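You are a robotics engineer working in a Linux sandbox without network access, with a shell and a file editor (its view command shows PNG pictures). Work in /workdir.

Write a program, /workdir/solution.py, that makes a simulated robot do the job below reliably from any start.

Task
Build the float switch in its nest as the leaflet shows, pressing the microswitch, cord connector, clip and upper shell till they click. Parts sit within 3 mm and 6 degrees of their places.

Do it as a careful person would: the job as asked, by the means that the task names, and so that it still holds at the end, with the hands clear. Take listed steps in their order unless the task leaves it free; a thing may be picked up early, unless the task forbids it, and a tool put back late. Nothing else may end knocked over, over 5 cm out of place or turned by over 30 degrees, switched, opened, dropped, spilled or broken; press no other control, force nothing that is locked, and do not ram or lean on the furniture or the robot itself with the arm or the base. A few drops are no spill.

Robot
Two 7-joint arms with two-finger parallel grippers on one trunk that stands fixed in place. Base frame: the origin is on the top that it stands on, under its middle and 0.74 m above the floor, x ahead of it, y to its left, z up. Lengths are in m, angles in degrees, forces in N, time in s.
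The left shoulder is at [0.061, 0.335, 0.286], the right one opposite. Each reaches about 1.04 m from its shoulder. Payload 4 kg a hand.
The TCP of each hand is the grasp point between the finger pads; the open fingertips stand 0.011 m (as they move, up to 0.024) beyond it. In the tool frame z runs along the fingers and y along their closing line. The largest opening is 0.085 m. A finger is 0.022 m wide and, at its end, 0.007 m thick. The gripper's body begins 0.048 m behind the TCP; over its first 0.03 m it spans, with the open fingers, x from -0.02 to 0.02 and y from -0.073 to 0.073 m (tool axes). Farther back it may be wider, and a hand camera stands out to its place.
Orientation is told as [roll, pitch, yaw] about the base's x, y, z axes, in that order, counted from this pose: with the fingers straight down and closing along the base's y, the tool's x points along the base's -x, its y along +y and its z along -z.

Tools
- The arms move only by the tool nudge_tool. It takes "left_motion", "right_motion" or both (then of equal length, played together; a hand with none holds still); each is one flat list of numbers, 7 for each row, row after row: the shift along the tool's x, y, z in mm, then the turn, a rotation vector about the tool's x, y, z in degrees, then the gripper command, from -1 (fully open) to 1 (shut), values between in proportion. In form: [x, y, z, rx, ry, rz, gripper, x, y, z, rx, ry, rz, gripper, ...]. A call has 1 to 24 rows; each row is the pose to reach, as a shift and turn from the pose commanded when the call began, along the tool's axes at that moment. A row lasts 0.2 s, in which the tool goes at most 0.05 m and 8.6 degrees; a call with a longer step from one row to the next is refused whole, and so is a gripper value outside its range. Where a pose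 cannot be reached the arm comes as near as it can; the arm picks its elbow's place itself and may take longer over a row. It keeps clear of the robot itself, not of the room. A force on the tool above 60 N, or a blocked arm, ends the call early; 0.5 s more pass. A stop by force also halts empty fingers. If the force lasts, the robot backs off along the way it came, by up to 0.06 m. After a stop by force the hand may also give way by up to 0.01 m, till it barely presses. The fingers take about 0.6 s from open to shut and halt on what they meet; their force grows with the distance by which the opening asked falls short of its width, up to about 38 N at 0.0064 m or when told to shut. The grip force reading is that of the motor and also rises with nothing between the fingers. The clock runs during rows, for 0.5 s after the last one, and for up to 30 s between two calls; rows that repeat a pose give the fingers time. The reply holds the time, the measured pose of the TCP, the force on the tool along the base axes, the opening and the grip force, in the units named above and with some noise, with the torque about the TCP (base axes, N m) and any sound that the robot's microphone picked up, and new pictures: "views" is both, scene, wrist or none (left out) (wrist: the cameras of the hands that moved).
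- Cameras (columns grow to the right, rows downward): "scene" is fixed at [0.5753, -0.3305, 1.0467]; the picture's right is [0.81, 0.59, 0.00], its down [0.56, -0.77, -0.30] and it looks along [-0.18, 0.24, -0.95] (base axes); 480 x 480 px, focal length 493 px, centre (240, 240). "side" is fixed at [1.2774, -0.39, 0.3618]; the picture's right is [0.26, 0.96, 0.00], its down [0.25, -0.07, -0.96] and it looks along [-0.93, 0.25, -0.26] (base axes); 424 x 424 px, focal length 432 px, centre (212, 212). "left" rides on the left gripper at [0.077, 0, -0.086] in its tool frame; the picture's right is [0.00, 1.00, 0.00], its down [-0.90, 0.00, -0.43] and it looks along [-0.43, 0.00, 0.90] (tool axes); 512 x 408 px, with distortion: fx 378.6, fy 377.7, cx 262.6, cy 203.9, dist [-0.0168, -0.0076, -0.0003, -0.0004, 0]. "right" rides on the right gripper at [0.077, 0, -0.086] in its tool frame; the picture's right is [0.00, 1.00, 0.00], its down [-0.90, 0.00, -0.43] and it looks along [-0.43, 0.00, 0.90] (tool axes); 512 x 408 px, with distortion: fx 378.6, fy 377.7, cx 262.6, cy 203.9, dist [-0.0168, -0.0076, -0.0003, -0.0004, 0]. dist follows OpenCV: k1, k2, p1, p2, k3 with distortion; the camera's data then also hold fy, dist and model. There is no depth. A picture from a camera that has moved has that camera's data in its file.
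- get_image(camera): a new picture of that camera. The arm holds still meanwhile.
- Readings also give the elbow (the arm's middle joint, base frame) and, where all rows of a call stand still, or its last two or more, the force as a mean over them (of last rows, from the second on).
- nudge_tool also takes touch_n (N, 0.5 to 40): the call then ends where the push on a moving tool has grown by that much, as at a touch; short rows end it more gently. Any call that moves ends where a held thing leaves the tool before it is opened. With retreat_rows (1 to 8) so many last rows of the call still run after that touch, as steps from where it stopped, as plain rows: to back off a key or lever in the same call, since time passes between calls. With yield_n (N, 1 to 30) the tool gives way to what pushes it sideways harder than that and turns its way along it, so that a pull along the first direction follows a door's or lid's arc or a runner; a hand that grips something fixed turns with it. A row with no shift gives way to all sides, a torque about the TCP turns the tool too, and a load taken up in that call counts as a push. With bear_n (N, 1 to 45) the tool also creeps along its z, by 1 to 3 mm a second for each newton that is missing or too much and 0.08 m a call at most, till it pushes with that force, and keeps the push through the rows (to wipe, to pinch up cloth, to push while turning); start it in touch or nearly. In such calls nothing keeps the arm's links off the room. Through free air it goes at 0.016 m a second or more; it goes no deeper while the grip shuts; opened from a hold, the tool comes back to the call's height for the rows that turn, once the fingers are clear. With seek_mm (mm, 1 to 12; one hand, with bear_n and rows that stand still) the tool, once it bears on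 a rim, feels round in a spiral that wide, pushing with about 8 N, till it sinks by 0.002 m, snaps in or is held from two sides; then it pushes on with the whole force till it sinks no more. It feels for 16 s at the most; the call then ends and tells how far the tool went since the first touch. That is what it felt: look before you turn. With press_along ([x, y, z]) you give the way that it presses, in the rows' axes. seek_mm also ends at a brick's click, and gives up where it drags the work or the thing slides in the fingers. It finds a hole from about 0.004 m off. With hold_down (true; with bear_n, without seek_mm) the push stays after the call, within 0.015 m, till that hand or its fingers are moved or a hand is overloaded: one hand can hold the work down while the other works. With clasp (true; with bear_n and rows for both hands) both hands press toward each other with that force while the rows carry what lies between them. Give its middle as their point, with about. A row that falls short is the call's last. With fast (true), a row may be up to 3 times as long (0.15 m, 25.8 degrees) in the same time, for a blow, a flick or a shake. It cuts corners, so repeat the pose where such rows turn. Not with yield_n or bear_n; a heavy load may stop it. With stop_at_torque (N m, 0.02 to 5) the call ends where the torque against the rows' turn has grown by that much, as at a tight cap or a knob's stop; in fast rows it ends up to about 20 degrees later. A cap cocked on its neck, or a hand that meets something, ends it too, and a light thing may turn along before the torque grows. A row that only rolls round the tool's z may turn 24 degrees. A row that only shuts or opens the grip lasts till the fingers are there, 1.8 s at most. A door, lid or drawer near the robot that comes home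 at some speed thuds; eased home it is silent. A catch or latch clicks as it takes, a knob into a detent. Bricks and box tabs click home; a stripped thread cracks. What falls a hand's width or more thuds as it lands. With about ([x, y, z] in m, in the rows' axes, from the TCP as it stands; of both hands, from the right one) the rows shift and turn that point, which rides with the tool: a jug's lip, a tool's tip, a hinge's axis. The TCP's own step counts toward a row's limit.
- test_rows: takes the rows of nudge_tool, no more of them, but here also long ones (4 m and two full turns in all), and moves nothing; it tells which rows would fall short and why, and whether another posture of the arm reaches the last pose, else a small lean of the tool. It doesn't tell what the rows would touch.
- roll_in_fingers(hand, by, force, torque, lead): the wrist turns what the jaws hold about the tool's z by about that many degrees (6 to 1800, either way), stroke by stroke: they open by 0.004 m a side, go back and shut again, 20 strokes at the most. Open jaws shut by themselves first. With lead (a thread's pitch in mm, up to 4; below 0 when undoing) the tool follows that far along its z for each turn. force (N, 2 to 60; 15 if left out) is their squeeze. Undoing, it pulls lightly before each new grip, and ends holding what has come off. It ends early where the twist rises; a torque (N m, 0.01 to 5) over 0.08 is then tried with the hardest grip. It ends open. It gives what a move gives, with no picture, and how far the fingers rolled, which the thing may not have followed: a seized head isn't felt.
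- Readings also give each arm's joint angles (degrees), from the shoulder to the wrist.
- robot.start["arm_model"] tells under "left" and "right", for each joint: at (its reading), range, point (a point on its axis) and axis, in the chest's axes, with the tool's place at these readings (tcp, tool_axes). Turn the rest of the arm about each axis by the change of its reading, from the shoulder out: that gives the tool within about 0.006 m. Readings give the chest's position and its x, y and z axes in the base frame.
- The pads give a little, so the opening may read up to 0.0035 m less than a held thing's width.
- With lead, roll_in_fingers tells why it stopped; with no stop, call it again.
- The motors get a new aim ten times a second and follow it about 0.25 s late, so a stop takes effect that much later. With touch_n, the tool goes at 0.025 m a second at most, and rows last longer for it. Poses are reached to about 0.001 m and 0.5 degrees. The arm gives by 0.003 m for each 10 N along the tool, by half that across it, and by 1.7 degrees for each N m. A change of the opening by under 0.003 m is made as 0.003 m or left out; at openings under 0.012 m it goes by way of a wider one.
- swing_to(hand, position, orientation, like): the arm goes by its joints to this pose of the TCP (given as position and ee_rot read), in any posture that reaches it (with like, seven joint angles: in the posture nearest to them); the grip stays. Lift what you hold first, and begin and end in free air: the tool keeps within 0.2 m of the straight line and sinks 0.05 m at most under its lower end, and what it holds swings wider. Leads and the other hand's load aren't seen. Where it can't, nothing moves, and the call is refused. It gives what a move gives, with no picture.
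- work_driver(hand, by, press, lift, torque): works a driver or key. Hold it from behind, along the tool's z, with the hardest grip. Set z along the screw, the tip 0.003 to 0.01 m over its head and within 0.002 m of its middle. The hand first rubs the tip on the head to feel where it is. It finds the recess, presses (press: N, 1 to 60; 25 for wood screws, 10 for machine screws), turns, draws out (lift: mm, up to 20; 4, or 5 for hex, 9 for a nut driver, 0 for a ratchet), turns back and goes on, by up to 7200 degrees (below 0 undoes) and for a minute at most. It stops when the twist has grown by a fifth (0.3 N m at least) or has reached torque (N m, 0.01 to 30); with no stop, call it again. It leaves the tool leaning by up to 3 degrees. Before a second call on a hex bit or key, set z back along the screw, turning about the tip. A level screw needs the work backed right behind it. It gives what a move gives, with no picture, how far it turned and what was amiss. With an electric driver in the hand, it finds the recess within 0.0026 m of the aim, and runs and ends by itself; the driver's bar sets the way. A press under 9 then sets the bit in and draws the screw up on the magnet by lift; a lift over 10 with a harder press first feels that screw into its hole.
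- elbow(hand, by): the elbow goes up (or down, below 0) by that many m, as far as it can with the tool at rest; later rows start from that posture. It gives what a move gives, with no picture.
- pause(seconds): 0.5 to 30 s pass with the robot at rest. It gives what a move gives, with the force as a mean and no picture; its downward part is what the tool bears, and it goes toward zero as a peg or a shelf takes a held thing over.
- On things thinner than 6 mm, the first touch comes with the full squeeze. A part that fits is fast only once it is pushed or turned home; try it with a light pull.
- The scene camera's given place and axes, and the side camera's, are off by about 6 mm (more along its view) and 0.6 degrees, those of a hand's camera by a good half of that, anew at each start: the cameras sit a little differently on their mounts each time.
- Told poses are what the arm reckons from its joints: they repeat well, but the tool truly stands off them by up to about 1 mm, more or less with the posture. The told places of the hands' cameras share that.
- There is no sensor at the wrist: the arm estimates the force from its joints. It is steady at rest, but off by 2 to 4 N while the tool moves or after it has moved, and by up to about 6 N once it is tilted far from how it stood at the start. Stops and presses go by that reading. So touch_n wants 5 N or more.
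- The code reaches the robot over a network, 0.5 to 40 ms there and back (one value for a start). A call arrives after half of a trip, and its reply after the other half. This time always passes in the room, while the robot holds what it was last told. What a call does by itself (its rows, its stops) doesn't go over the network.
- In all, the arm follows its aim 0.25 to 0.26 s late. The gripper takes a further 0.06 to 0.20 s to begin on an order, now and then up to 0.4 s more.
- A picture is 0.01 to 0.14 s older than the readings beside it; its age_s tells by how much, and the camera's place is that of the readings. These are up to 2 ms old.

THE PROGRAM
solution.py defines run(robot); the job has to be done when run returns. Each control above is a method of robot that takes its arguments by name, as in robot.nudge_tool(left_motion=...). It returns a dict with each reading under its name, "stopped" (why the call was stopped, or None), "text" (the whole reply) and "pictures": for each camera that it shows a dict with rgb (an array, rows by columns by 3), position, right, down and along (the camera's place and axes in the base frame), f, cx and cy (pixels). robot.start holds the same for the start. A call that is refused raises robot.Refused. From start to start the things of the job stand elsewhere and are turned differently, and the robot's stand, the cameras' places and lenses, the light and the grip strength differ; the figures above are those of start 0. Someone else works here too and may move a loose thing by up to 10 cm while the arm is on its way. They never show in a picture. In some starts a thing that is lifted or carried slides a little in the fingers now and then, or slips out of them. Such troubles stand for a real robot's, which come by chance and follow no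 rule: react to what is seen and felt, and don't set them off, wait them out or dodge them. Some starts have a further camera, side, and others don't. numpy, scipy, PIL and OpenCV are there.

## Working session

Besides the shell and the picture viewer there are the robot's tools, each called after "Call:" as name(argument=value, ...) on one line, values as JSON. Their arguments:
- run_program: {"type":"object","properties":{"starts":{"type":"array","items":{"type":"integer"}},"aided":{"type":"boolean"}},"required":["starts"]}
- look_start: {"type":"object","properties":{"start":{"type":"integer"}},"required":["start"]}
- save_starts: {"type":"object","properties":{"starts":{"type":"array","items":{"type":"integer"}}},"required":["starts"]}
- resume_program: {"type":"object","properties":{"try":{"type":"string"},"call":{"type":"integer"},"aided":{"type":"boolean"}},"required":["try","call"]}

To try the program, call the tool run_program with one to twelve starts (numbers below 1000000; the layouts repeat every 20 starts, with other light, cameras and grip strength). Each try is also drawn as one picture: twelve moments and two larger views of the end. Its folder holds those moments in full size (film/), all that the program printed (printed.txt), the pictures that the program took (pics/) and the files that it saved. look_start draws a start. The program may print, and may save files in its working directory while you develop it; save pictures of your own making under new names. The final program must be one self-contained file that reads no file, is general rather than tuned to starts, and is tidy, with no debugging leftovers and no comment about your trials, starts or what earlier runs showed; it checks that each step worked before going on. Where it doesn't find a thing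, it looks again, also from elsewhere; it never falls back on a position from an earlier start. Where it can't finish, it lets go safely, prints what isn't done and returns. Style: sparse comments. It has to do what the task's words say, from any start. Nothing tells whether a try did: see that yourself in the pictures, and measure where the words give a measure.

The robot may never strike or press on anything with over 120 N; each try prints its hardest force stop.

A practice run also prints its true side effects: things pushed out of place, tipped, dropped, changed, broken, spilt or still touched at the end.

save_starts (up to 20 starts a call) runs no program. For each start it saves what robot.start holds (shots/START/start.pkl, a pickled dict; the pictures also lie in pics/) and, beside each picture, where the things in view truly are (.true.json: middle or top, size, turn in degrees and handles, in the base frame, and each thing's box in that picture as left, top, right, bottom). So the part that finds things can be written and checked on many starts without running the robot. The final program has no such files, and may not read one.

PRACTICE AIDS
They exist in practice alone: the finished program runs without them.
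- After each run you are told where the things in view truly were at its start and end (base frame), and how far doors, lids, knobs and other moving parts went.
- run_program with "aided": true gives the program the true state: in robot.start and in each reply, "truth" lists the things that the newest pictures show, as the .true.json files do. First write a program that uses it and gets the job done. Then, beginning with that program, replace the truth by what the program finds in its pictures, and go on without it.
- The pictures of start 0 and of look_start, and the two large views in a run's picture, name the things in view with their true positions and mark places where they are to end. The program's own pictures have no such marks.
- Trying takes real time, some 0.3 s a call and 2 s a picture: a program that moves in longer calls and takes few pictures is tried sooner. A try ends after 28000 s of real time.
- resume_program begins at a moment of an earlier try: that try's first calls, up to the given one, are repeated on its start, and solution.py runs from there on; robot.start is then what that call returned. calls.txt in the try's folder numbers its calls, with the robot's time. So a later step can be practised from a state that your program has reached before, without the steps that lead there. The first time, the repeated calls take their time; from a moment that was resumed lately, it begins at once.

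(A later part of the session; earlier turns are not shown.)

```bash
cd /workdir && cat src/50_cell.py
```

```text
# ---------------------------------------------------------------- the bench and what is on it

NEST = Model(nest_solids())
BOLTS = Model([loft([level(circle(x, y, 5, 6), z) for z in (7, 12)]) for x in (-71, 81) for y in (-41, 41)])
SEAT = shift(z=0.008)
PLAY = 0.0015
SHEET = Model([box(-215, 215, -3, 300, -1, 0)])
SHEET_SLOPE = 63.2
AHEAD = shift(0.35, -0.15)
LOOKOUTS = ((0, 0), (0.22, 0.08), (-0.22, 0.08), (0.2, -0.2), (-0.2, -0.2), (0, 0.1), (0, -0.15))


def on_bench(pose):
    return lean(pose) < 1.5 and pose[2, 3] < 0.003


class Relief:
    """How high some triangles stand over each millimetre of the bench, with a margin round them."""
    CORNER, SIZE = np.array([-0.5, -1.0]), 1700

    def __init__(self, faces):
        heights, tops = np.zeros((self.SIZE, self.SIZE), np.float32), faces[..., 2].max(1)
        for k in np.argsort(tops):
            cv2.fillConvexPoly(heights, self.cells(faces[k]), float(tops[k]))
        self.heights = cv2.dilate(heights, cv2.getStructuringElement(cv2.MORPH_ELLIPSE, (5, 5)))

    def cells(self, pts):
        return np.clip(np.round((pts[:, :2] - self.CORNER) / MM), 0, self.SIZE - 1).astype(np.int32)

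    def under(self, pts):
        column, row = self.cells(pts).T
        return self.heights[row, column]

    def room(self, pts):
        """The least height of some points over it."""
        return (pts[:, 2] - self.under(pts)).min()


class Cell:
    """The robot, and where the nest, the leaflet and the parts were last seen."""

    def __init__(self, robot):
        self.robot, self.last, self.clicks = robot, robot.start, 0
        self.arms = [Arm(self, 'right'), Arm(self, 'left')]
        self.parts, self.built = leaflet_parts(), []
        self.nest = self.surveyed = self.leaflet = self.scene_fix = self.charts = None

    def call(self, name, **arguments):
        self.last = getattr(self.robot, name)(**arguments)
        trace(self, name, arguments)  # dbg
        self.clicks += sum(line.count('snap') + line.count('click')
                           for line in self.last['text'].splitlines() if line.startswith('heard'))
        return self.last

    def room_gap(self, spheres):
        """Least distance of spheres from the leaflet and the wall behind it."""
        z, radius = spheres[:, 2], spheres[:, 3]
        if self.leaflet is None:
            return (z - radius - 0.24).min()
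        across, depth, _ = apply(inv(self.leaflet), spheres[:, :3]).T
        slope = math.radians(SHEET_SLOPE)
        sheet = np.max([z * math.cos(slope) - depth * math.sin(slope), z - 0.27, np.abs(across) - 0.22], axis=0)
        back = self.nest[:2, 1] * np.sign(self.nest[:2, 1] @ self.leaflet[:2, 1])
        wall = max(self.leaflet[:2, 3] @ back + 0.2, *(arm.chain.foot @ back + 0.11 for arm in self.arms))
        return (np.minimum(sheet, wall - spheres[:, :2] @ back) - radius).min()

    def relief(self, leave):
        """The nest and all parts but one."""
        faces = [NEST.faces(self.nest), BOLTS.faces(self.nest)]
        for part in self.parts:
            if part is not leave and part.pose is not None:
                faces.append(part.model.faces(part.pose))
            elif part is not leave and part.spot is not None:
                drum = loft([level(circle(0, 0, 0.7 * part.radius / MM), z) for z in (0, part.model.high[2] / MM)])
                faces.append(Model([drum]).faces(shift(*part.spot)))
        return Relief(np.vstack(faces))

    def top(self):
        """The height of what is built."""
        return max([NEST.high[2]] + [part.pose[2, 3] + part.model.high[2] for part in self.built])

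    def headroom(self):
        """The height at which the fingers and their load pass over everything."""
        return max(self.top(), 0.029) + 0.025 + 0.025 * any(part.astray for part in self.parts)

    def body(self, viewer=None):
        """Spheres over the robot, but for the arm that holds the camera."""
        spheres = [MAST]
        for arm in self.arms:
            spheres += arm.chain.spheres(arm.joints, arm.width)[:1 if arm is viewer else 3]
        return np.vstack(spheres)

    def covers(self, leave=None):
        """The faces of the nest and of what is built in it."""
        return [NEST.faces(self.nest)] + [part.model.faces(part.pose) for part in self.built if part is not leave]

    def chart(self, view):
        fixed = [] if self.leaflet is None else [SHEET.faces(self.leaflet @ turn(x=SHEET_SLOPE)), *self.covers()]
        return Chart(view, self.body(view.arm) if view.body is None else view.body, fixed)

    def reach(self, arm, poses, opening, margin=MARGIN):
        """A posture for the first of some poses, its cost, and where the other arm is to rest."""
        other = arm.other
        rests = ([other.joints] if other.pose[2, 3] > 0.5 else []) + other.rests()
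        for k, rest in enumerate(rests):
            if other.clearance(rest, others=arm.rests()[0]) > 0.01:
                q, cost = arm.posture(poses, opening, margin, rest)
                if q is not None:
                    return q, cost + 0.3 * k, rest
                if cost is None:
                    break
        return None, math.inf, None

    def bring(self, arm, q, rest):
        if np.abs(arm.other.joints - rest)[:6].max() > 2:
            if arm.other.clearance(rest) < 0.01:
                arm.park()
            arm.other.go(rest)
        arm.go(q)
        if not arm.calibrated:
            arm.calibrate()

    def look_at(self, spot, height=0.07, after=None, arms=None):
        """A picture of a place by the hand that gets there most easily; after a view, from another side."""
        options = []
        for arm in [after.arm] if after else arms or self.arms:
            out = unit(np.r_[spot[:2] - arm.chain.foot, 0])
            for extra, back, tilt in ((0, 0, 0), (0, 0.04, 8), (0.03, 0.07, 20), (0.06, -0.06, -15), (0.08, 0.12, 32)):
                tip = shift(*spot * [1, 1, 0] - back * out + (height + extra) * UP)
                lean_out = twist(np.r_[0, 0, 0, math.radians(tilt) * np.cross(out, UP)])
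                found = []
                for yaw in heading(arm.pose @ DOWN) + (np.arange(90, 271, 45) if after else np.arange(0, 360, 45)):
                    T = tip @ lean_out @ turn(z=yaw) @ DOWN @ shift(0.4 * (height - 0.07), 0, -0.02)
                    q, cost, rest = self.reach(arm, [T], 0.07)
                    if q is not None:
                        travel = np.abs(q - arm.joints).max() / 90 + 0.5 * (arm.other.pose[2, 3] < 0.5)
                        found.append((cost + travel + abs(tilt) / 4, arm, q, rest))
                options += found
                if found:
                    break
        if not options:
            raise Trouble('no hand camera can get there')
        _, arm, q, rest = min(options, key=lambda option: option[0])
        self.bring(arm, q, rest)
        if arm.width < 0.02:
            arm.open(0.06)
        return arm.look()

    def overviews(self):
        """Pictures of the bench: the scene camera's, then a hand camera's from high over one place after another."""
        for arm in self.arms:
            arm.park()
        view = View(self.robot.get_image(camera='scene')['pictures']['scene'])
        view.told, view.body = self.scene_fix @ view.told, self.body()
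        yield view
        for x, y in LOOKOUTS:
            try:
                view = self.look_at(apply(AHEAD if self.nest is None else self.nest, (x, y, 0)), 0.3)
            except Trouble:
                continue
            view.body = self.body(view.arm)
            yield view

    def survey(self):
        """Finds the nest, the leaflet and the parts."""
        for arm in self.arms:
            if arm.pose[2, 3] < 0.35:
                arm.rise(0.36 - arm.pose[2, 3], pace=0.03)
        self.nest = self.leaflet = None
        self.scene_fix, views, charts = np.eye(4), [], []
        for view in self.overviews():
            views.append(view)
            charts.append(self.chart(view))
            if self.nest is None:
                rough, score = charts[-1].nest()
                note('nest', pose_text(rough), score)  # dbg
                if score < 0.62:
                    continue
                self.nest, by_scene = rough, view.arm is None
            leaflet, score, source = best_of((*chart.leaflet(self.nest), chart) for chart in charts)
            note('leaflet', pose_text(leaflet), score)  # dbg
            if score > 0.7 - 0.05 * len(views):
                self.leaflet = leaflet
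                if first := self.measure_nest(self.arms):
                    break
                self.nest = self.leaflet = None
        else:
            raise Trouble('the nest and the leaflet are not to be seen')
        if by_scene:
            self.scene_fix = shift(*(self.nest - rough)[:2, 3])
            views[0].told = self.scene_fix @ views[0].told
        if source is charts[0]:
            self.leaflet = self.scene_fix @ self.leaflet
        self.charts = [self.chart(view) for view in views]
        for part in self.parts:
            spots = sorted((spot for chart in self.charts for spot in chart.spots(part)), key=lambda spot: spot[0])
            part.spot = next((spot for misfit, spot in spots if misfit < 2), None)
            note('spot', part.name, part.spot, [round(m, 1) for m, _ in spots[:3]])  # dbg
        with contextlib.suppress(Trouble):
            self.measure_nest([first.other])

    def measure_nest(self, arms):
        """Takes a close look at the nest; gives the arm that saw it, or None.

        The nest stands on the bench, so its height in the picture is that arm's own error.
        """
        view, found = self.look_at(self.nest[:3, 3], 0.1, arms=arms), []
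        for way in (0, 180):
            _, T = ranked(matches(view, NEST, [self.nest @ turn(z=way + a) for a in range(-6, 7, 2)], 0.03))[0]
            found.append(refine(view, NEST, T, 0.015, (4, 4, 2, 0.1, 0.1, 2), yaws=range(-4, 5, 2)))
        T, share = best_of(found)
        note('nest', pose_text(T), share, [round(s, 2) for _, s in found], view.arm.side)  # dbg
        if share < 0.45:
            return None
        self.nest = self.surveyed = upright(T)
        view.arm.correct(-T[2, 3])
        return view.arm

    def home(self, part):
        """Where a part belongs, going by the built part that it sits in; the upper shell hides that from view."""
        shell, cage, home = self.parts[0], self.parts[3], self.nest @ SEAT @ part.place
        base = cage if part.name in ('striker', 'steel ball', 'clip') else shell
        return home if 'shell' in part.name else upright(base.pose @ inv(base.place) @ part.place, home[2, 3])

    def in_place(self, part, pose):
        """Whether a pose is a part's place, or just above it."""
        off = min((inv(self.home(part)) @ pose @ turn(z=a) for a in part.turns), key=lambda T: abs(heading(T)))
        square = part.round or np.linalg.norm(rotvec(off)) < 4.5
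        return square and np.linalg.norm(off[:2, 3]) < part.slack and -0.002 < off[2, 3] < 0.0035

    def sits(self, view, part):
        """Whether a picture shows a part in its place; the ball may lie anywhere along the cage, but is then loose."""
        self.update(view)
        home, others = self.home(part), self.covers(part)
        if part.round:
            sigma = (1, 0.5, 0.3, 0.01, 0.01, 0.01)
            part.pose, share = best_of(fit([view], part.model, home @ shift(x * MM), sigma, others=others)
                                       for x in range(-7, 9))
            note('built', part.name, pose_text(inv(home) @ part.pose), share, truth_text(self, part))  # dbg
            part.loose = not (share > 0.42 and self.in_place(part, part.pose))
            return share > 0.42
        T, share = fit([view], part.model, home, (1.5, 1.5, 1.5, 2, 2, 2), others=others)
        note('built', part.name, pose_text(inv(home) @ T), share, truth_text(self, part))  # dbg
        return share > 0.42 and self.in_place(part, T) and not backward(view, part, T, share, others)

    def look_into(self, part, after=None):
        return self.look_at(self.home(part)[:3, 3], self.top() + 0.04, after)

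    def update(self, view):
        """Measures the nest again, and the shell and the cage, which have some play."""
        load = view.arm.load
        hand = [load.part.model.faces(view.tool @ load.pose)] if load else []
        sigma, others = (1.5, 1.5, 0.7, 0.05, 0.05, 0.5), self.covers()[1:] + hand
        near = fit([view], NEST, self.nest, sigma, others=others)
        afresh = refine(view, NEST, self.surveyed, 0.006, sigma, others, yaws=(-1, 0, 1))
        nest, share = afresh if afresh[1] > near[1] + 0.03 else near
        text = 'nest moved %s %.2f' % (pose_text(inv(self.nest) @ nest), share)  # dbg
        moved = upright(nest, nest[2, 3]) @ inv(self.nest) if share > 0.45 else np.eye(4)
        self.nest = moved @ self.nest
        for part in self.built:
            part.pose = moved @ part.pose
        for k, part in enumerate(self.built):
            if part.name in ('lower shell', 'ball cage'):
                T, share = fit([view], part.model, part.pose, (0.7, 0.7, 0.1, 0.05, 0.05, 0.7),
                               others=self.covers(part) + hand, spreads=(2, 1.5, 1, 0.8))
                text += ' / %s %s %.2f' % (part.name, pose_text(inv(self.home(part)) @ T), share)  # dbg
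                if share > 0.42 and np.linalg.norm((T - self.home(part))[:2, 3]) < PLAY:
                    moved = upright(T, part.pose[2, 3]) @ inv(part.pose)
                    for later in self.built[k:]:
                        later.pose = moved @ later.pose
        note(text)  # dbg

    def track(self, view, part, reach):
        """Measures a part again that should be where it was."""
        T, share = refine(view, part.model, part.pose, reach, FLAT if on_bench(part.pose) else (2, 2, 0.7, 1, 1, 3))
        note('track', pose_text(T), share)  # dbg
        if share < 0.7 * part.least or backward(view, part, T, share):
            part.astray |= part.misses > 1
            raise Trouble(f'the {part.name} is not as it was seen')
        part.pose = frame(part.pose[:3, :3], T[:3, 3]) if part.round else T

    def recognise(self, view, chart, part, spot):
        """The pose of a part that stands on the bench within 2 cm of a spot, or None."""
        yaws = [0] if part.round else range(0, 360 // len(part.turns), 8)
        found = []
        for _, T in ranked(matches(view, part.model, [shift(*spot[:2]) @ turn(z=yaw) for yaw in yaws], 0.02)):
            if len(found) < 4 and all(abs(wrap(heading(T) - heading(tried))) > 20 for tried, _ in found):
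                found.append(refine(view, part.model, T, 0.006, FLAT, yaws=(0, -4, 4)))
        T, share = best_of(found + [refine(view, part.model, best_of(found)[0] @ part.half_turn, 0.003, FLAT)])
        misfit = chart.mismatch(part, apply(T, part.model.middle))
        note('recognise', part.name, share, pose_text(T), 'colour', misfit)  # dbg
        if share < part.least or misfit > (25 if share > 0.65 else 9):
            return None
        return shift(*T[:3, 3]) if part.round else T

    def places(self, part):
        """Where to look for a part: where it was, then wherever a fresh overview shows something like it."""
        if part.spot is not None:
            yield part.spot
        for limit in (2.5, 6):
            for view in self.overviews():
                spots = self.chart(view).spots(part)
                yield from [spot for misfit, spot in spots[:3] if misfit < limit + 4 * (len(spots) == 1)]
            part.astray = True
            yield self.nest[:3, 3]

    def close_looks(self, part):
        """Each of those places with a picture and its chart; what has the part's colour there, from a second side."""
        for spot in self.places(part):
            with contextlib.suppress(Trouble):
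                view = self.look_at(spot, 0.1 if part.astray else 0.07)
                chart = self.chart(view)
                yield spot, view, chart
                for misfit, spot in chart.spots(part)[:1]:
                    if misfit < 3 and not part.astray:
                        note('NOTE second side', misfit)  # dbg
                        view = self.look_at(spot, after=view)
                        yield spot, view, self.chart(view)

    def find(self, part):
        """Measures where a part lies, and the parts that stand close by."""
        part.pose = None
        for spot, view, chart in self.close_looks(part):
            if part.astray:
                poses = [self.recognise_astray(view, part)]
            else:
                poses = (self.recognise(view, chart, part, s) for s in [s for _, s in chart.spots(part)[:2]] + [spot])
            part.pose = next((T for T in poses if T is not None), None)
            if part.pose is not None:
                part.spot = apply(part.pose, part.model.middle) * [1, 1, 0]
                self.forget(part, part.core)
                for other in self.others(part):
                    self.notice(view, chart, other, part)
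                return
        part.steps += 3
        raise Trouble(f'the {part.name} is nowhere to be seen')

    def others(self, part):
        """The other parts that are still to be fitted."""
        return [other for other in self.parts if other is not part and other not in self.built]

    def forget(self, part, within):
        """Drops the places of other parts that were seen near a part; they may have been mistaken or moved."""
        for other in self.others(part):
            if other.spot is not None and np.linalg.norm(other.spot - part.spot) < within + other.core:
                note('NOTE forget', other.name)  # dbg
                other.pose = other.spot = None

    def notice(self, view, chart, other, part):
        for misfit, spot in chart.spots(other)[:1]:
            if misfit < 3 and part.radius < np.linalg.norm(spot - part.spot) < part.radius + other.radius + 0.04:
                T = self.recognise(view, chart, other, spot)
                if T is not None and np.linalg.norm(T[:3, 3] - part.spot) > part.radius:
                    other.pose, other.spot = T, T[:3, 3]

    def guesses(self, view, chart, part, relief):
        """Ways in which a part may lie on the bench or the nest, going by one picture; the likeliest first."""
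        over_nest = apply(self.nest, [(x * MM, y * MM, 0) for x in range(-75, 90, 40) for y in (-40, 0, 40)])
        over_nest[:, 2] = 0.7 * relief.under(over_nest)
        spots = [spot for _, spot in chart.spots(part)[:3]] + list(over_nest[view.inside(view.project(over_nest), 20)])
        hits = [hit for spot in spots
                for hit in matches(view, part.model, [shift(*spot) @ T for T in part.lies()], 0.025)]
        note('guesses', part.name, [round(s, 2) for s, _ in ranked(hits)[:8]])  # dbg
        return part.distinct(ranked((score * self.vacancy(part, T), T) for score, T in hits if score > 1.5), 16, 25)

    def vacancy(self, part, T):
        """The trust in a pose of a part, which is less where another part was seen."""
        middle = apply(T, part.model.middle)
        taken = any(np.linalg.norm((middle - other.spot)[:2]) < other.radius + 0.004
                    for other in self.parts if other is not part and other.spot is not None)
        return 0.7 if taken else 1.0

    def misfit(self, view, bench, part, T):
        """How far a picture's colour is from a part's where that would show; all blacks count alike."""
        colour = np.maximum(surface_colour(view, part.model, T, self.covers()) - bench, [-0.85, -np.inf, -np.inf])
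        return part.mismatch(colour, in_nest=np.linalg.norm((T - self.nest)[:2, 3]) < 0.07)

    def judge(self, views, bench, part, T, trust):
        """A pose with its score and with the share of its edges that two views show, each times the trust in it."""
        score, share = agreement(views, part.model, T, self.covers())
        possible = (self.misfit(views[0], bench, part, T) < (15 if part.vivid else 25)
                    and apply(T, part.model.vertices)[:, 2].min() > -0.004)
        note('   judge', 'score', score, 'share', share, 'colour', self.misfit(views[0], bench, part, T), trust, (apply(T, part.model.middle) / MM).round(1), 'yaw', heading(T), 'lean', lean(T)) if VERBOSE else 0  # dbg
        trust *= self.vacancy(part, T) * possible
        if part.name == 'ball cage' and lean(T) > 135:
            score *= 0.83  # the few edges of its plain underside fit an upright cage, too
        return T, score * trust, share * trust

    def askew(self, view, part):
        """The pose in which a picture shows a part lying on its place, as a list of one or none."""
        middle = shift(*part.model.middle)
        poses = [self.home(part) @ middle @ shift(z=0.003) @ turn(*by) @ inv(middle)
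                 for by in itertools.product([0] if part.round else range(-20, 21, 10), repeat=3)]
        hits = ranked(matches(view, part.model, poses, 0.006, self.covers()))[:4]
        T, share = best_of(settle([view], part, T, self.covers()) for _, T in hits)
        note('askew', pose_text(inv(self.home(part)) @ T), share)  # dbg
        return [T] if share > 0.5 else []

    def recognise_astray(self, view, part):
        """The pose of a part that may lie anyhow, from a picture and a second one from another side; or None."""
        chart, model, relief = self.chart(view), part.model, self.relief(part)
        landed = []
        if self.misfit(view, chart.bench, part, self.home(part)) < 15:
            if self.sits(view, part) and self.sits(self.look_into(part, after=view), part):
                return self.home(part)
            landed = self.askew(view, part)
        known = [(NEST, self.nest)] + [(other.model, other.pose) for other in self.built]
        sifted = [sift(view, part, chart.bench, known)]
        guesses = landed + self.guesses(sifted[0], chart, part, relief)
        if not guesses:
            return None
        views, found = [view, self.look_at(apply(guesses[0], model.middle), 0.1, after=view)], [(None, 0, 0)]
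        for T in guesses:
            ray = apply(T, model.middle) - view.pose[:3, 3]
            T = shift(*-ray * apply(T, model.vertices)[:, 2].min() / ray[2]) @ T
            if not relief.under(apply(T, [model.middle]))[0]:
                T, _ = refine(view, model, T, 0.003, FLAT, self.covers(), yaws=(0, -4, 4))
                T, _ = fit(views, model, T, FLAT, shift(*T[:3, 3]), self.covers())
                found.append(self.judge(views, chart.bench, part, T, 1.0))
        sifted.append(sift(views[1], part, chart.bench, known))
        tried = []
        for middle in (apply(T, model.middle) for T in guesses):
            if best_of(found)[2] < 0.5 and len(tried) < 2 and all(np.linalg.norm(middle - p) > 0.02 for p in tried):
                tried.append(middle)
                for T in landed * (len(tried) == 1) + tumble(sifted, part, middle):
                    T, _ = settle(views, part, T, self.covers())
                    propped = relief.under(apply(T, model.vertices)).any()
                    found.append(self.judge(views, chart.bench, part, T, 0.9 if propped else 0.7))
        T, _, share = best_of(found)
        note('astray', part.name, 'score', _, 'share', share, *([] if T is None else [(apply(T, model.middle) / MM).round(1), 'yaw', heading(T), 'lean', lean(T)]), truth_world(part))  # dbg
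        if share < 0.9 * part.least:
            return None
        if part.flip is None:
            return shift(*T[:3, 3]) if part.round else T
        note('print', [print_shows(v, S) for S in (T, T @ part.flip) for v in views])  # dbg
        return max((T, T @ part.flip),
                   key=lambda S: 0.02 * S[:3, 2] @ part.top + part.printed * sum(print_shows(v, S) for v in views))
```

```bash
cd /workdir && cat src/60_build.py
```

```text
# ---------------------------------------------------------------- handling

# The fingers come down a stand's z and close along its y. Lie is how the part is to be set down; None means fitted.
Grip = collections.namedtuple('Grip', 'pose stand width top height limit tilt lie')
Grasp = collections.namedtuple('Grasp', 'cost arm posture rest grip hold opening')
TILTS = sorted(itertools.product(range(-56, 57, 8), range(-18, 19, 6)), key=lambda t: abs(t[0]) + 2.5 * abs(t[1]))
LEANS = range(0, 61, 15)
OFFSETS = ((0, 0), (0, 0), (0, -0.6), (0, 0.6), (0.7, 0), (-0.7, 0), (0, -1.1), (0, 1.1), (1.4, 0), (-1.4, 0))
SEATED = 0.0035
WIDEST = 0.07
BENT = 32  # an elbow angle that leaves some reach to spare
STEPS = 16


class Load:
    """A part in the fingers, with its pose in the tool; another pose has to fit proof times better to be believed."""

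    def __init__(self, part, grip, pose):
        self.part, self.width, self.lie, self.pose, self.skew = part, grip.width, grip.lie, pose, np.eye(4)
        self.pads, self.picked = shift(z=tip_reach(grip.width) - 0.004), grip.pose
        self.slide, self.proof, self.landings = np.eye(4), 1.33, 0

    def measure(self, view, guesses, others=()):
        """The pose as a picture alone has it, and the share of the edges found."""
        sigma = (2, 0.3, 2, 0.3, 0.1 if self.part.round else 5, 0.1)
        pads = view.tool @ self.pads
        T, share = best_of(fit([view], self.part.model, view.tool @ T, sigma, pads, others) for T in guesses)
        return inv(view.tool) @ T, share

    def follow(self, view, others):
        """Measures it again, with the skew of the first such measurement taken out; tells whether it has slid."""
        model, was = self.part.model, self.skew @ self.pose
        _, kept = fit([view], model, view.tool @ was, (0.1,) * 6, others=others, spreads=(1, 1))
        swung = [view.tool @ self.pads @ turn(y=a) @ inv(self.pads) @ was
                 for a in ([0] if self.part.round else range(-32, 33, 4))]
        hits = [inv(view.tool) @ T for _, T in ranked(matches(view, model, swung, 0.008, others, level=False))[:3]]
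        sunk = [shift(z=z * MM) @ inv(slide) @ was for slide in (np.eye(4), self.slide) for z in range(-1, 4)]
        now, share = self.measure(view, sunk + [shift(y=(was - T)[1, 3]) @ T for T in hits], others)
        moved = np.percentile(np.abs(np.r_[0, Edges(view, model, view.tool @ was, 0).moved(view.tool @ now)]), 90)
        note('in hand', pose_text(inv(was) @ now), 'kept', kept, 'free', share, 'px', moved, view.arm.width)  # dbg
        slid = share > max(self.proof * kept, 0.3) and moved > 1.2
        if slid:
            note('SLID', pose_text(inv(was) @ now), 'kept', kept, 'free', share, 'px', moved, truth_text(view.arm.cell, self.part))  # dbg
            self.pose, self.slide, self.proof = inv(self.skew) @ now, now @ inv(was), min(self.proof, 1.15)
        return slid


def stand_in(part, across, up):
    """A frame under a part's middle with y and z along two directions in it, and the part's width and height there."""
    R = frame(np.array([np.cross(across, up), across, up]).T)
    pts = apply(inv(R), part.model.vertices)
    low, high = pts.min(0), pts.max(0)
    return R @ shift(*(low + high)[:2] / 2, low[2]), *(high - low)[1:]


def grips(part, pose):
    """Groups of grips on a part, the best group first."""
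    poses = [pose @ turn(z=spin) for spin in (part.turns if part.round else [0])]
    usual, sky = (shift(part.grip_x), part.width, part.model.high[2]), pose[2, :3]
    if on_bench(pose):
        yield [Grip(T, *usual, part.grip_z, part.grip_limit, (0, 0), None) for T in poses]
    if lean(pose) < 45:
        for tilt in TILTS:
            yield [Grip(T, *usual, 0.004, part.grip_limit, tilt, np.eye(4)) for T in poses]
        ways = [] if part.round else [(axis, UP) for axis in np.eye(3)[:2]]
    else:
        axis = np.cross(sky, UP) if lean(pose) < 150 else np.cross(sky, [0, 1, 0] if part.radius < 0.035 else [1, 0, 0])
        ways = [(unit(axis), sky), (np.cross(unit(axis), sky), sky)]
        stand, width, top = stand_in(part, *ways[0])
        for by in (lean(pose) if lean(pose) < 100 else lean(pose) - 90) - np.array([0, 12, 24]):
            yield [Grip(pose, stand, width, top, 0.001, top / 2, (tilt, 0), inv(stand @ turn(y=by)))
                   for tilt in range(0, 61, 6) if abs(by - tilt) <= 60 and width < WIDEST]
    for tilt in TILTS:
        stands = [stand_in(part, *way) for way in ways]
        yield [Grip(pose, stand, width, top, 0.001, top - 0.003, tilt, inv(stand))
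               for stand, width, top in stands if width < WIDEST]


class Builder:
    """Takes up the parts and fits them, one after the other."""

    def __init__(self, robot):
        self.cell, self.shunned = Cell(robot), []

    def holds(self, grip, relief):
        """The tool's poses in a grip's stand that keep the hand off everything else, with an opening and a cost."""
        reach, stand = tip_reach(grip.width), grip.pose @ grip.stand
        for flip in (0, 180):
            # From over its narrow end, a shell hides the nest from the camera.
            blind = flip and grip.width > 0.05
            tip = turn(x=grip.tilt[1], y=grip.tilt[0]) @ turn(z=flip) @ DOWN
            for spare, along in ((0.016, 0), (0.008, 0), (0.008, -0.004), (0.008, 0.004)):
                hold = shift(along, 0, grip.height) @ tip @ shift(z=-reach)
                hand = np.vstack([finger_points(grip.width), finger_points(grip.width + spare), HAND_POINTS])
                hold = shift(z=max(0, 0.001 - relief.room(apply(stand @ hold, hand)))) @ hold
                pads = apply(hold, [(x, s * grip.width / 2, reach) for s in SIDES for x in (-0.006, 0.006)])
                if pads[:, 2].reshape(2, 2).min(1).max() <= grip.limit:
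                    yield hold, grip.width + spare, 0.5 * (spare < 0.016) + 0.5 * (along != 0) + 3 * blind
                    break

    def grasps(self, part, group, relief, margin=MARGIN):
        cell = self.cell
        for grip in group:
            for (hold, opening, cost), arm in itertools.product(self.holds(grip, relief), cell.arms):
                q, strain, rest = cell.reach(arm, self.column(grip.pose @ grip.stand @ hold), opening, margin)
                if q is None:
                    continue
                cost += strain + np.abs(q - arm.joints).max() / 200
                if grip.lie is None:
                    ends = self.deliveries(arm, part, inv(grip.stand @ hold), q)
                    cost += min((end[0] for end in ends), default=math.inf)
                else:
                    set_down = grip.lie @ grip.stand @ hold
                    tips, hand = (apply(set_down, pts)[:, 2].min() for pts in (finger_points(grip.width), HAND_POINTS))
                    cost += math.inf if hand < tips + 0.004 else abs(lean(set_down @ DOWN) - lean(hold @ DOWN)) / 30
                if cost < math.inf:
                    yield Grasp(cost, arm, q, rest, grip, hold, opening)

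    def deliveries(self, arm, part, held, start):
        """Ways to bring a held part over its place: cost, posture, the other arm's rest, its pose in the tool."""
        for held in (held, held @ turn(z=180))[:len(part.turns)]:
            q, cost, rest = self.cell.reach(arm, self.column(self.cell.home(part) @ inv(held)), part.width + 0.01)
            if q is not None:
                yield cost + np.abs(q - start).max() / 200, q, rest, held

    def column(self, T):
        """A pose of the tool with the one above it from which it is approached."""
        return [shift(z=max(self.cell.headroom() + 0.035 - T[2, 3], 0.03)) @ T, T]

    def choose_grasp(self, part):
        """The best grasp; after each miss, the next best. Tight ones come last."""
        relief = self.cell.relief(part)
        grasps = (grasp for margin in (MARGIN, 0) for group in grips(part, part.pose)
                  for grasp in sorted(self.grasps(part, group, relief, margin), key=lambda grasp: grasp.cost))
        options = list(itertools.islice(grasps, part.misses + 1))
        if not options:
            body = apply(part.pose, part.model.vertices)
            part.lose(part.spot)
            self.cell.forget(part, part.radius + 0.03)
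            if body[:, 2].min() < 0.003 and not part.round:
                self.drag(part, body, relief)
            raise Trouble(f'no hand could grip the {part.name} where it lay')
        return options[-1]

    def pulls(self, part, body, relief):
        """Shifts over free bench that take a part away from the robot's feet, toward the nest if they can."""
        feet = np.array([(0, 0), *(arm.chain.foot for arm in self.cell.arms)])
        outward = part.spot - self.cell.nest[:3, 3]
        for pull in sorted(level(circle(0, 0, 0.05, 12), 0), key=lambda pull: pull @ outward):
            before, after = (np.linalg.norm(feet - p[:2], axis=1).min() for p in (part.spot, part.spot + pull))
            swept = np.vstack([body + share * pull for share in (0.3, 0.65, 1)])
            if after > min(before + 0.03, 0.15) and not relief.under(swept).any():
                yield pull

    def drags(self, part, body, relief):
        """Ways for shut fingers that lean along a pull to come down on a part: arm, posture, rest, poses, pull."""
        cell, top = self.cell, body[:, 2].max()
        hand = np.vstack([finger_points(0), HAND_POINTS])
        pulls = self.pulls(part, body, relief)
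        for tilt, pull, yaw, arm in itertools.product(LEANS, pulls, (0, 180, 90, 270), cell.arms):
            tool = turn(y=tilt, z=math.degrees(math.atan2(pull[1], pull[0]))) @ turn(z=yaw) @ DOWN
            tips = apply(tool, level(oblong(-0.01, 0.01, -0.006, 0.006), tip_reach(0)))
            tool = shift(*part.spot - tips[tips[:, 2] < tips[:, 2].min() + MM].mean(0)) @ tool
            poses = [shift(*share * pull + z * UP) @ tool
                     for share, z in ((1, cell.headroom()), (0, top + 0.008), (0, 0.002), (1, 0.002))]
            if all(relief.room(apply(T, hand)) > 0 for T in poses):
                q, _, rest = cell.reach(arm, poses, 0)
                if q is not None:
                    yield arm, q, rest, poses[1:3], pull

    def drag(self, part, body, relief):
        """Draws a part into the open under the fingertips, if there is a way."""
        for arm, q, rest, (over, under), pull in itertools.islice(self.drags(part, body, relief), 1):
            note('drag', arm.side, pose_text(over @ DOWN), pull / MM)  # dbg
            arm.open(0)
            self.cell.bring(arm, q, rest)
            arm.approach(over)
            arm.feel(shift(z=-0.002) @ under)
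            note('drag touch', pose_text(arm.pose @ DOWN), arm.read('contact_force'))  # dbg
            arm.play([shift(*share * pull - MM * UP) @ arm.aim for share in (0, 1)], 0.003, touch_n=14)
            note('drag end', pose_text(arm.pose @ DOWN), arm.read('contact_force'))  # dbg
            part.spot = part.spot + pull
            arm.rise((over - arm.aim)[2, 3], pace=0.002)

    def pick(self, part):
        """Lifts a part from where it was found; gives the arm."""
        cell = self.cell
        _, arm, posture, rest, grip, hold, opening = self.choose_grasp(part)
        note('grasp', grip.tilt, grip.lie is None, arm.side, 'width', grip.width, 'lie', None if grip.lie is None else lean(grip.lie))  # dbg
        part.pose, misses = grip.pose, part.misses
        part.misses += 1
        cell.bring(arm, posture, rest)
        arm.open(opening)
        cell.track(arm.look(), part, 0.006)
        above = grip.top + 0.006 - apply(hold, finger_points(opening))[:, 2].min()
        arm.approach(part.pose @ grip.stand @ shift(z=above) @ hold)
        cell.track(arm.look(), part, 0.003)
        free = arm.play([part.pose @ grip.stand @ hold], 0.002, touch_n=7)
        if free:
            arm.open(0)
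        if not free or abs(arm.width - grip.width) > (0.0035 if grip.lie is None else 0.0075):
            arm.open(opening)
            part.lose(part.spot)
            raise Trouble(f'the fingers did not close on the {part.name}')
        view = arm.look()
        middle = grip.stand @ shift(z=grip.top / 2)
        centred = inv(view.tool) @ part.pose @ middle
        centred[1, 3] = 0
        sigma = (1, 0.5, 0.2, 0.5 + abs(grip.tilt[1]) / 2, 0.5, 0.1 if part.round else 3)
        T, _ = fit([view], part.model, view.tool @ centred @ inv(middle), sigma, view.tool @ centred, cell.covers())
        load = arm.load = Load(part, grip._replace(width=arm.width), inv(view.tool) @ T)
        load.skew = load.measure(view, [load.pose], cell.covers())[0] @ inv(load.pose)
        note('gripped', pose_text(T), _, 'width', arm.width, 'in hand', pose_text(grip.stand @ hold @ load.pose))  # dbg
        part.pose, part.spot, part.loose = None, None, part.press is not None
        arm.rise_clear()
        part.astray, part.misses = False, misses * (grip.lie is None)
        self.watch(arm)
        return arm

    def watch(self, arm):
        """Looks whether a part that is to be fitted has slid in the fingers."""
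        if arm.load.lie is None:
            arm.load.follow(arm.look(), self.cell.covers())

    def free_places(self, part, relief):
        """Spots of clear bench round the nest, about 24 mm apart."""
        cell, spots = self.cell, {}
        for chart in cell.charts:
            odd, seen = chart.band(chart.odd, 0, part.radius + 0.02)
            for spot in chart.pts[::12, ::12][((odd[..., 0] < 0.01) & (seen > 0.98))[::12, ::12]] * [1, 1, 0]:
                around = level(np.vstack([circle(*spot[:2], r) for r in np.linspace(0.01, part.radius + 0.025, 5)]), 0)
                if (np.linalg.norm(spot - cell.nest[:3, 3]) < 0.3 and not relief.under(around).any()
                        and all(np.linalg.norm(spot - used) > berth for used, berth in self.shunned)):
                    spots[tuple(spot // (12 * chart.CELL))] = spot
        return list(spots.values())

    def seek_room(self, part):
        """Charts the bench afresh till enough free places are known for a part; more are wanted after a setback."""
        cell = self.cell
        relief, views = cell.relief(part), cell.overviews()
        while len(self.free_places(part, relief)) < min(20 * part.steps, 50) and (view := next(views, None)):
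            cell.charts.append(cell.chart(view))
            note('NOTE room', len(self.free_places(part, relief)))  # dbg

    def resting_place(self, arm):
        """A pose on the bench from which the held part can be taken well, and the way there."""
        cell, load, part = self.cell, arm.load, arm.load.part
        relief = cell.relief(part)
        lies = [part.model.resting(T) for T in (np.eye(4) if load.lie is None else load.lie, load.picked)]
        spots = sorted(self.free_places(part, relief),
                       key=lambda p: np.linalg.norm(p - arm.pose[:3, 3]) + np.linalg.norm(p - cell.nest[:3, 3]) / 2)
        for lie, limit, spot, yaw in itertools.product(lies, (1.5, 4, math.inf), spots[:120], (0, 180, 90, 270)):
            pose = shift(*spot) @ turn(z=heading(cell.nest) + yaw) @ lie
            q, cost, rest = cell.reach(arm, self.column(pose @ inv(load.pose)), load.width + 0.01)
            if cost < limit and relief.room(apply(pose @ inv(load.pose), HAND_POINTS)) > 0:
                grasps = self.grasps(part, next(grips(part, pose)), relief)
                if limit > 4 or any(grasp.cost + cost < limit + 1 and grasp.posture[3] > BENT for grasp in grasps):
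                    return pose, q, rest
        raise Trouble(f'no room for the {part.name}')

    def set_down(self, arm):
        """Puts the held part on the bench."""
        cell, load, part = self.cell, arm.load, arm.load.part
        pose, q, rest = self.resting_place(arm)
        note('set down at', pose_text(pose))  # dbg
        spot = apply(pose, part.model.middle) * [1, 1, 0]
        self.shunned.append((spot, 0.06))
        cell.bring(arm, q, rest)
        self.watch(arm)
        load.landings += 1
        tips = max(0, -apply(pose @ inv(load.pose), finger_points(load.width))[:, 2].min())
        arm.approach(shift(z=tips + 0.012) @ pose @ inv(load.pose))
        self.watch(arm)
        arm.feel(*(shift(z=z) @ pose @ inv(load.pose) for z in (tips + 0.006, -0.002)))
        early = (arm.pose @ load.pose - pose)[2, 3] > tips + 0.005
        if early and load.landings < 2:
            raise Trouble(f'something lies under the {part.name}')
        self.shunned[-1] = spot, 0.015
        arm.open(load.width + 0.012)
        part.spot, part.top, part.astray = spot, pose[:3, 2], early or load.lie is not None

    def proud(self, part, pose):
        """How far the highest corner of a part's foot stands above its place."""
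        (x0, y0, _), (x1, y1, _) = part.model.low, part.model.high
        return apply(pose, level(oblong(x0, x1, y0, y1) * 0.9, 0))[:, 2].max() - self.cell.home(part)[2, 3]

    def insert(self, arm):
        """Lowers the held part into its place and lets go of it there."""
        cell, load, part = self.cell, arm.load, arm.load.part
        options = list(self.deliveries(arm, part, load.pose, arm.joints))
        if not options:
            raise Trouble(f'the {part.name} is held the wrong way for the nest')
        _, q, rest, load.pose = min(options, key=lambda option: option[0])
        cell.bring(arm, q, rest)
        above = cell.top() + 0.003 - cell.home(part)[2, 3]
        for dx, dy in OFFSETS:
            for look in range(4):
                view = arm.look()
                slid = load.follow(view, cell.covers())
                cell.update(view)
                goal = cell.home(part) @ shift(dx * MM, dy * MM)
                note('hover error', pose_text(inv(goal) @ view.tool @ load.pose))  # dbg
                arm.approach(goal @ shift(part.way[0, 0], 0, above) @ inv(load.pose))
                if look and not slid:
                    break
            clicks = cell.clicks
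            arm.feel(*(goal @ shift(x, 0, z) @ inv(load.pose) for x, z in part.way))
            self.watch(arm)
            proud = self.proud(part, arm.pose @ load.pose)
            note('down', pose_text(inv(goal) @ arm.pose @ load.pose), arm.read('contact_force'), 'proud', proud / MM)  # dbg
            part.loose &= cell.clicks == clicks
            if proud < SEATED + max(part.release, 0) or cell.clicks > clicks:
                break
            load.proof = 1.1
            arm.rise(above - proud + 0.005)
        else:
            part.misses += 1
            raise Trouble(f'the {part.name} does not go in')
        arm.open(load.width + 0.007)
        part.pose = cell.home(part)
        cell.built.append(part)
        arm.rise(0.035)
        self.inspect(arm.look(), part)

    def inspect(self, view, part):
        """Checks that a part sits in its place, if need be from a second side."""
        cell = self.cell
        if not cell.sits(view, part) and not cell.sits(cell.look_into(part, after=view), part):
            cell.built.remove(part)
            part.lose(part.pose[:3, 3])
            raise Trouble(f'the {part.name} does not sit in its place')

    def finish(self, arm, part):
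        if part.loose:
            arm.open(0)
            (self.roll if part.round else self.press)(arm, part)

    def roll(self, arm, part):
        """Rolls the ball toward its place under the fingertips, which go twice as far and keep off the striker."""
        home = self.cell.home(part)
        at = (inv(home) @ part.pose)[0, 3]
        by = np.clip(-at, -0.004, 0.004)
        tool = arm.fingertips_at(apply(home, (min(at - by / 2, 0.0045), 0, part.model.high[2])))
        arm.approach(shift(z=0.004) @ tool)
        arm.feel(shift(z=-0.002) @ tool)
        note('roll', at / MM, pose_text(inv(tool) @ arm.pose), arm.read('contact_force'))  # dbg
        arm.play([shift(*2 * by * home[:3, 0]) @ arm.aim], 0.0005)
        arm.rise(0.005, pace=0.0005)
        arm.rise(0.03)
        arm.open(0.06)

    def press(self, arm, part):
        """Pushes a part down with the fingertips, harder and harder, till it clicks."""
        cell, clicks = self.cell, self.cell.clicks
        tool = arm.fingertips_at(apply(part.pose, part.press))
        # The arm gives outward under load. The slant cancels that and keeps the loose parts from being jerked about.
        way = -UP - 0.35 * unit(np.r_[tool[:2, 3] - arm.chain.foot, 0]) - 0.1 * cell.nest[:3, 0]
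        arm.approach(shift(*-0.007 * way) @ tool)
        idle = arm.read('contact_force')[2]
        with contextlib.suppress(Trouble):
            arm.feel(shift(*0.004 * way) @ tool)
            note('press touch', pose_text(inv(tool) @ arm.pose), arm.read('contact_force'))  # dbg
            for depth in np.arange(0.01, 0.05, 0.003):
                if cell.clicks > clicks or arm.read('contact_force')[2] - idle > 50:
                    break
                arm.play([shift(*depth * way) @ tool], 0.003)
                note('push', depth, arm.read('contact_force'), pose_text(inv(tool) @ arm.pose))  # dbg
        part.loose = cell.clicks == clicks
        arm.play([shift(*-0.004 * way) @ tool], 0.005)
        arm.rise(0.03)
        arm.open(0.06)
        if part.loose:
            self.take_out(arm, part)

    def take_out(self, arm, part):
        """Puts a part that does not click back on the bench; one that could be upside down is taken to be so."""
        self.inspect(arm.look(), part)
        self.cell.built.remove(part)
        part.spot, part.astray = part.pose[:3, 3] * [1, 1, 0], True
        if part.flip is not None:
            part.pose = part.pose @ part.flip
        note('TROUBLE no click', part.name)  # dbg
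        self.set_down(self.pick(part))

    def clear_away(self, arm):
        """Sets down a part that has been in the nest, and checks the loose part that it may have moved there."""
        self.set_down(arm)
        for part in self.cell.built[-1:]:
            if part.press is None:
                self.inspect(self.cell.look_into(part), part)

    def step(self, part):
        """Takes a part one step toward being fitted, from whatever state things are in."""
        cell = self.cell
        holder = next((arm for arm in cell.arms if arm.load), None)
        if holder:
            self.clear_away(holder)
        elif part in cell.built:
            view = cell.look_into(part)
            self.inspect(view, part)
            self.finish(view.arm, part)
        else:
            self.seek_room(part)
            cell.find(part)
            if cell.in_place(part, part.pose):
                part.pose, part.astray = cell.home(part), False
                cell.built.append(part)
                return
            in_nest = np.linalg.norm(part.spot - cell.nest[:3, 3]) < 0.06
            arm = self.pick(part)
            if arm.load.lie is None:
                self.insert(arm)
                self.finish(arm, part)
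            elif in_nest:
                self.clear_away(arm)
            else:
                self.set_down(arm)

    def undone(self):
        return [part for part in self.cell.parts if part.loose or part not in self.cell.built]

    def attempt(self, action, *arguments):
        try:
            action(*arguments)
            return True
        except (Trouble, ValueError, self.cell.robot.Refused) as trouble:
            note('TROUBLE', repr(trouble), self.cell.last['time'], len(self.cell.robot.log))  # dbg
            print(f'Trouble: {trouble}')
            return False

    def let_go(self, arm):
        """Lowers what the hand holds till it touches, and opens."""
        arm.feel(shift(z=0.01 - arm.pose[2, 3]) @ arm.aim)
        arm.open(arm.load.width + 0.012)

    def withdraw(self):
        for arm in self.cell.arms:
            if arm.load and not self.attempt(self.set_down, arm) and arm.load:
                self.attempt(self.let_go, arm)
        for arm in sorted(self.cell.arms, key=lambda arm: arm.pose[2, 3]):
            self.attempt(arm.park)

    def build(self):
        if self.attempt(self.cell.survey) or self.attempt(self.cell.survey):
            while self.undone() and (part := self.undone()[0]).steps < STEPS:
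                note('=====', part.name, self.cell.last['time'], len(self.cell.robot.log))  # dbg
                part.steps += 1
                self.attempt(self.step, part)

    def run(self):
        try:
            self.build()
        finally:
            self.withdraw()
        if self.undone():
            print('Not done:', ', '.join(part.name for part in self.undone()))
        else:
            print('The float switch is built.')
            note('ALL DONE')  # dbg


def run(robot):
    Builder(robot).run()
```

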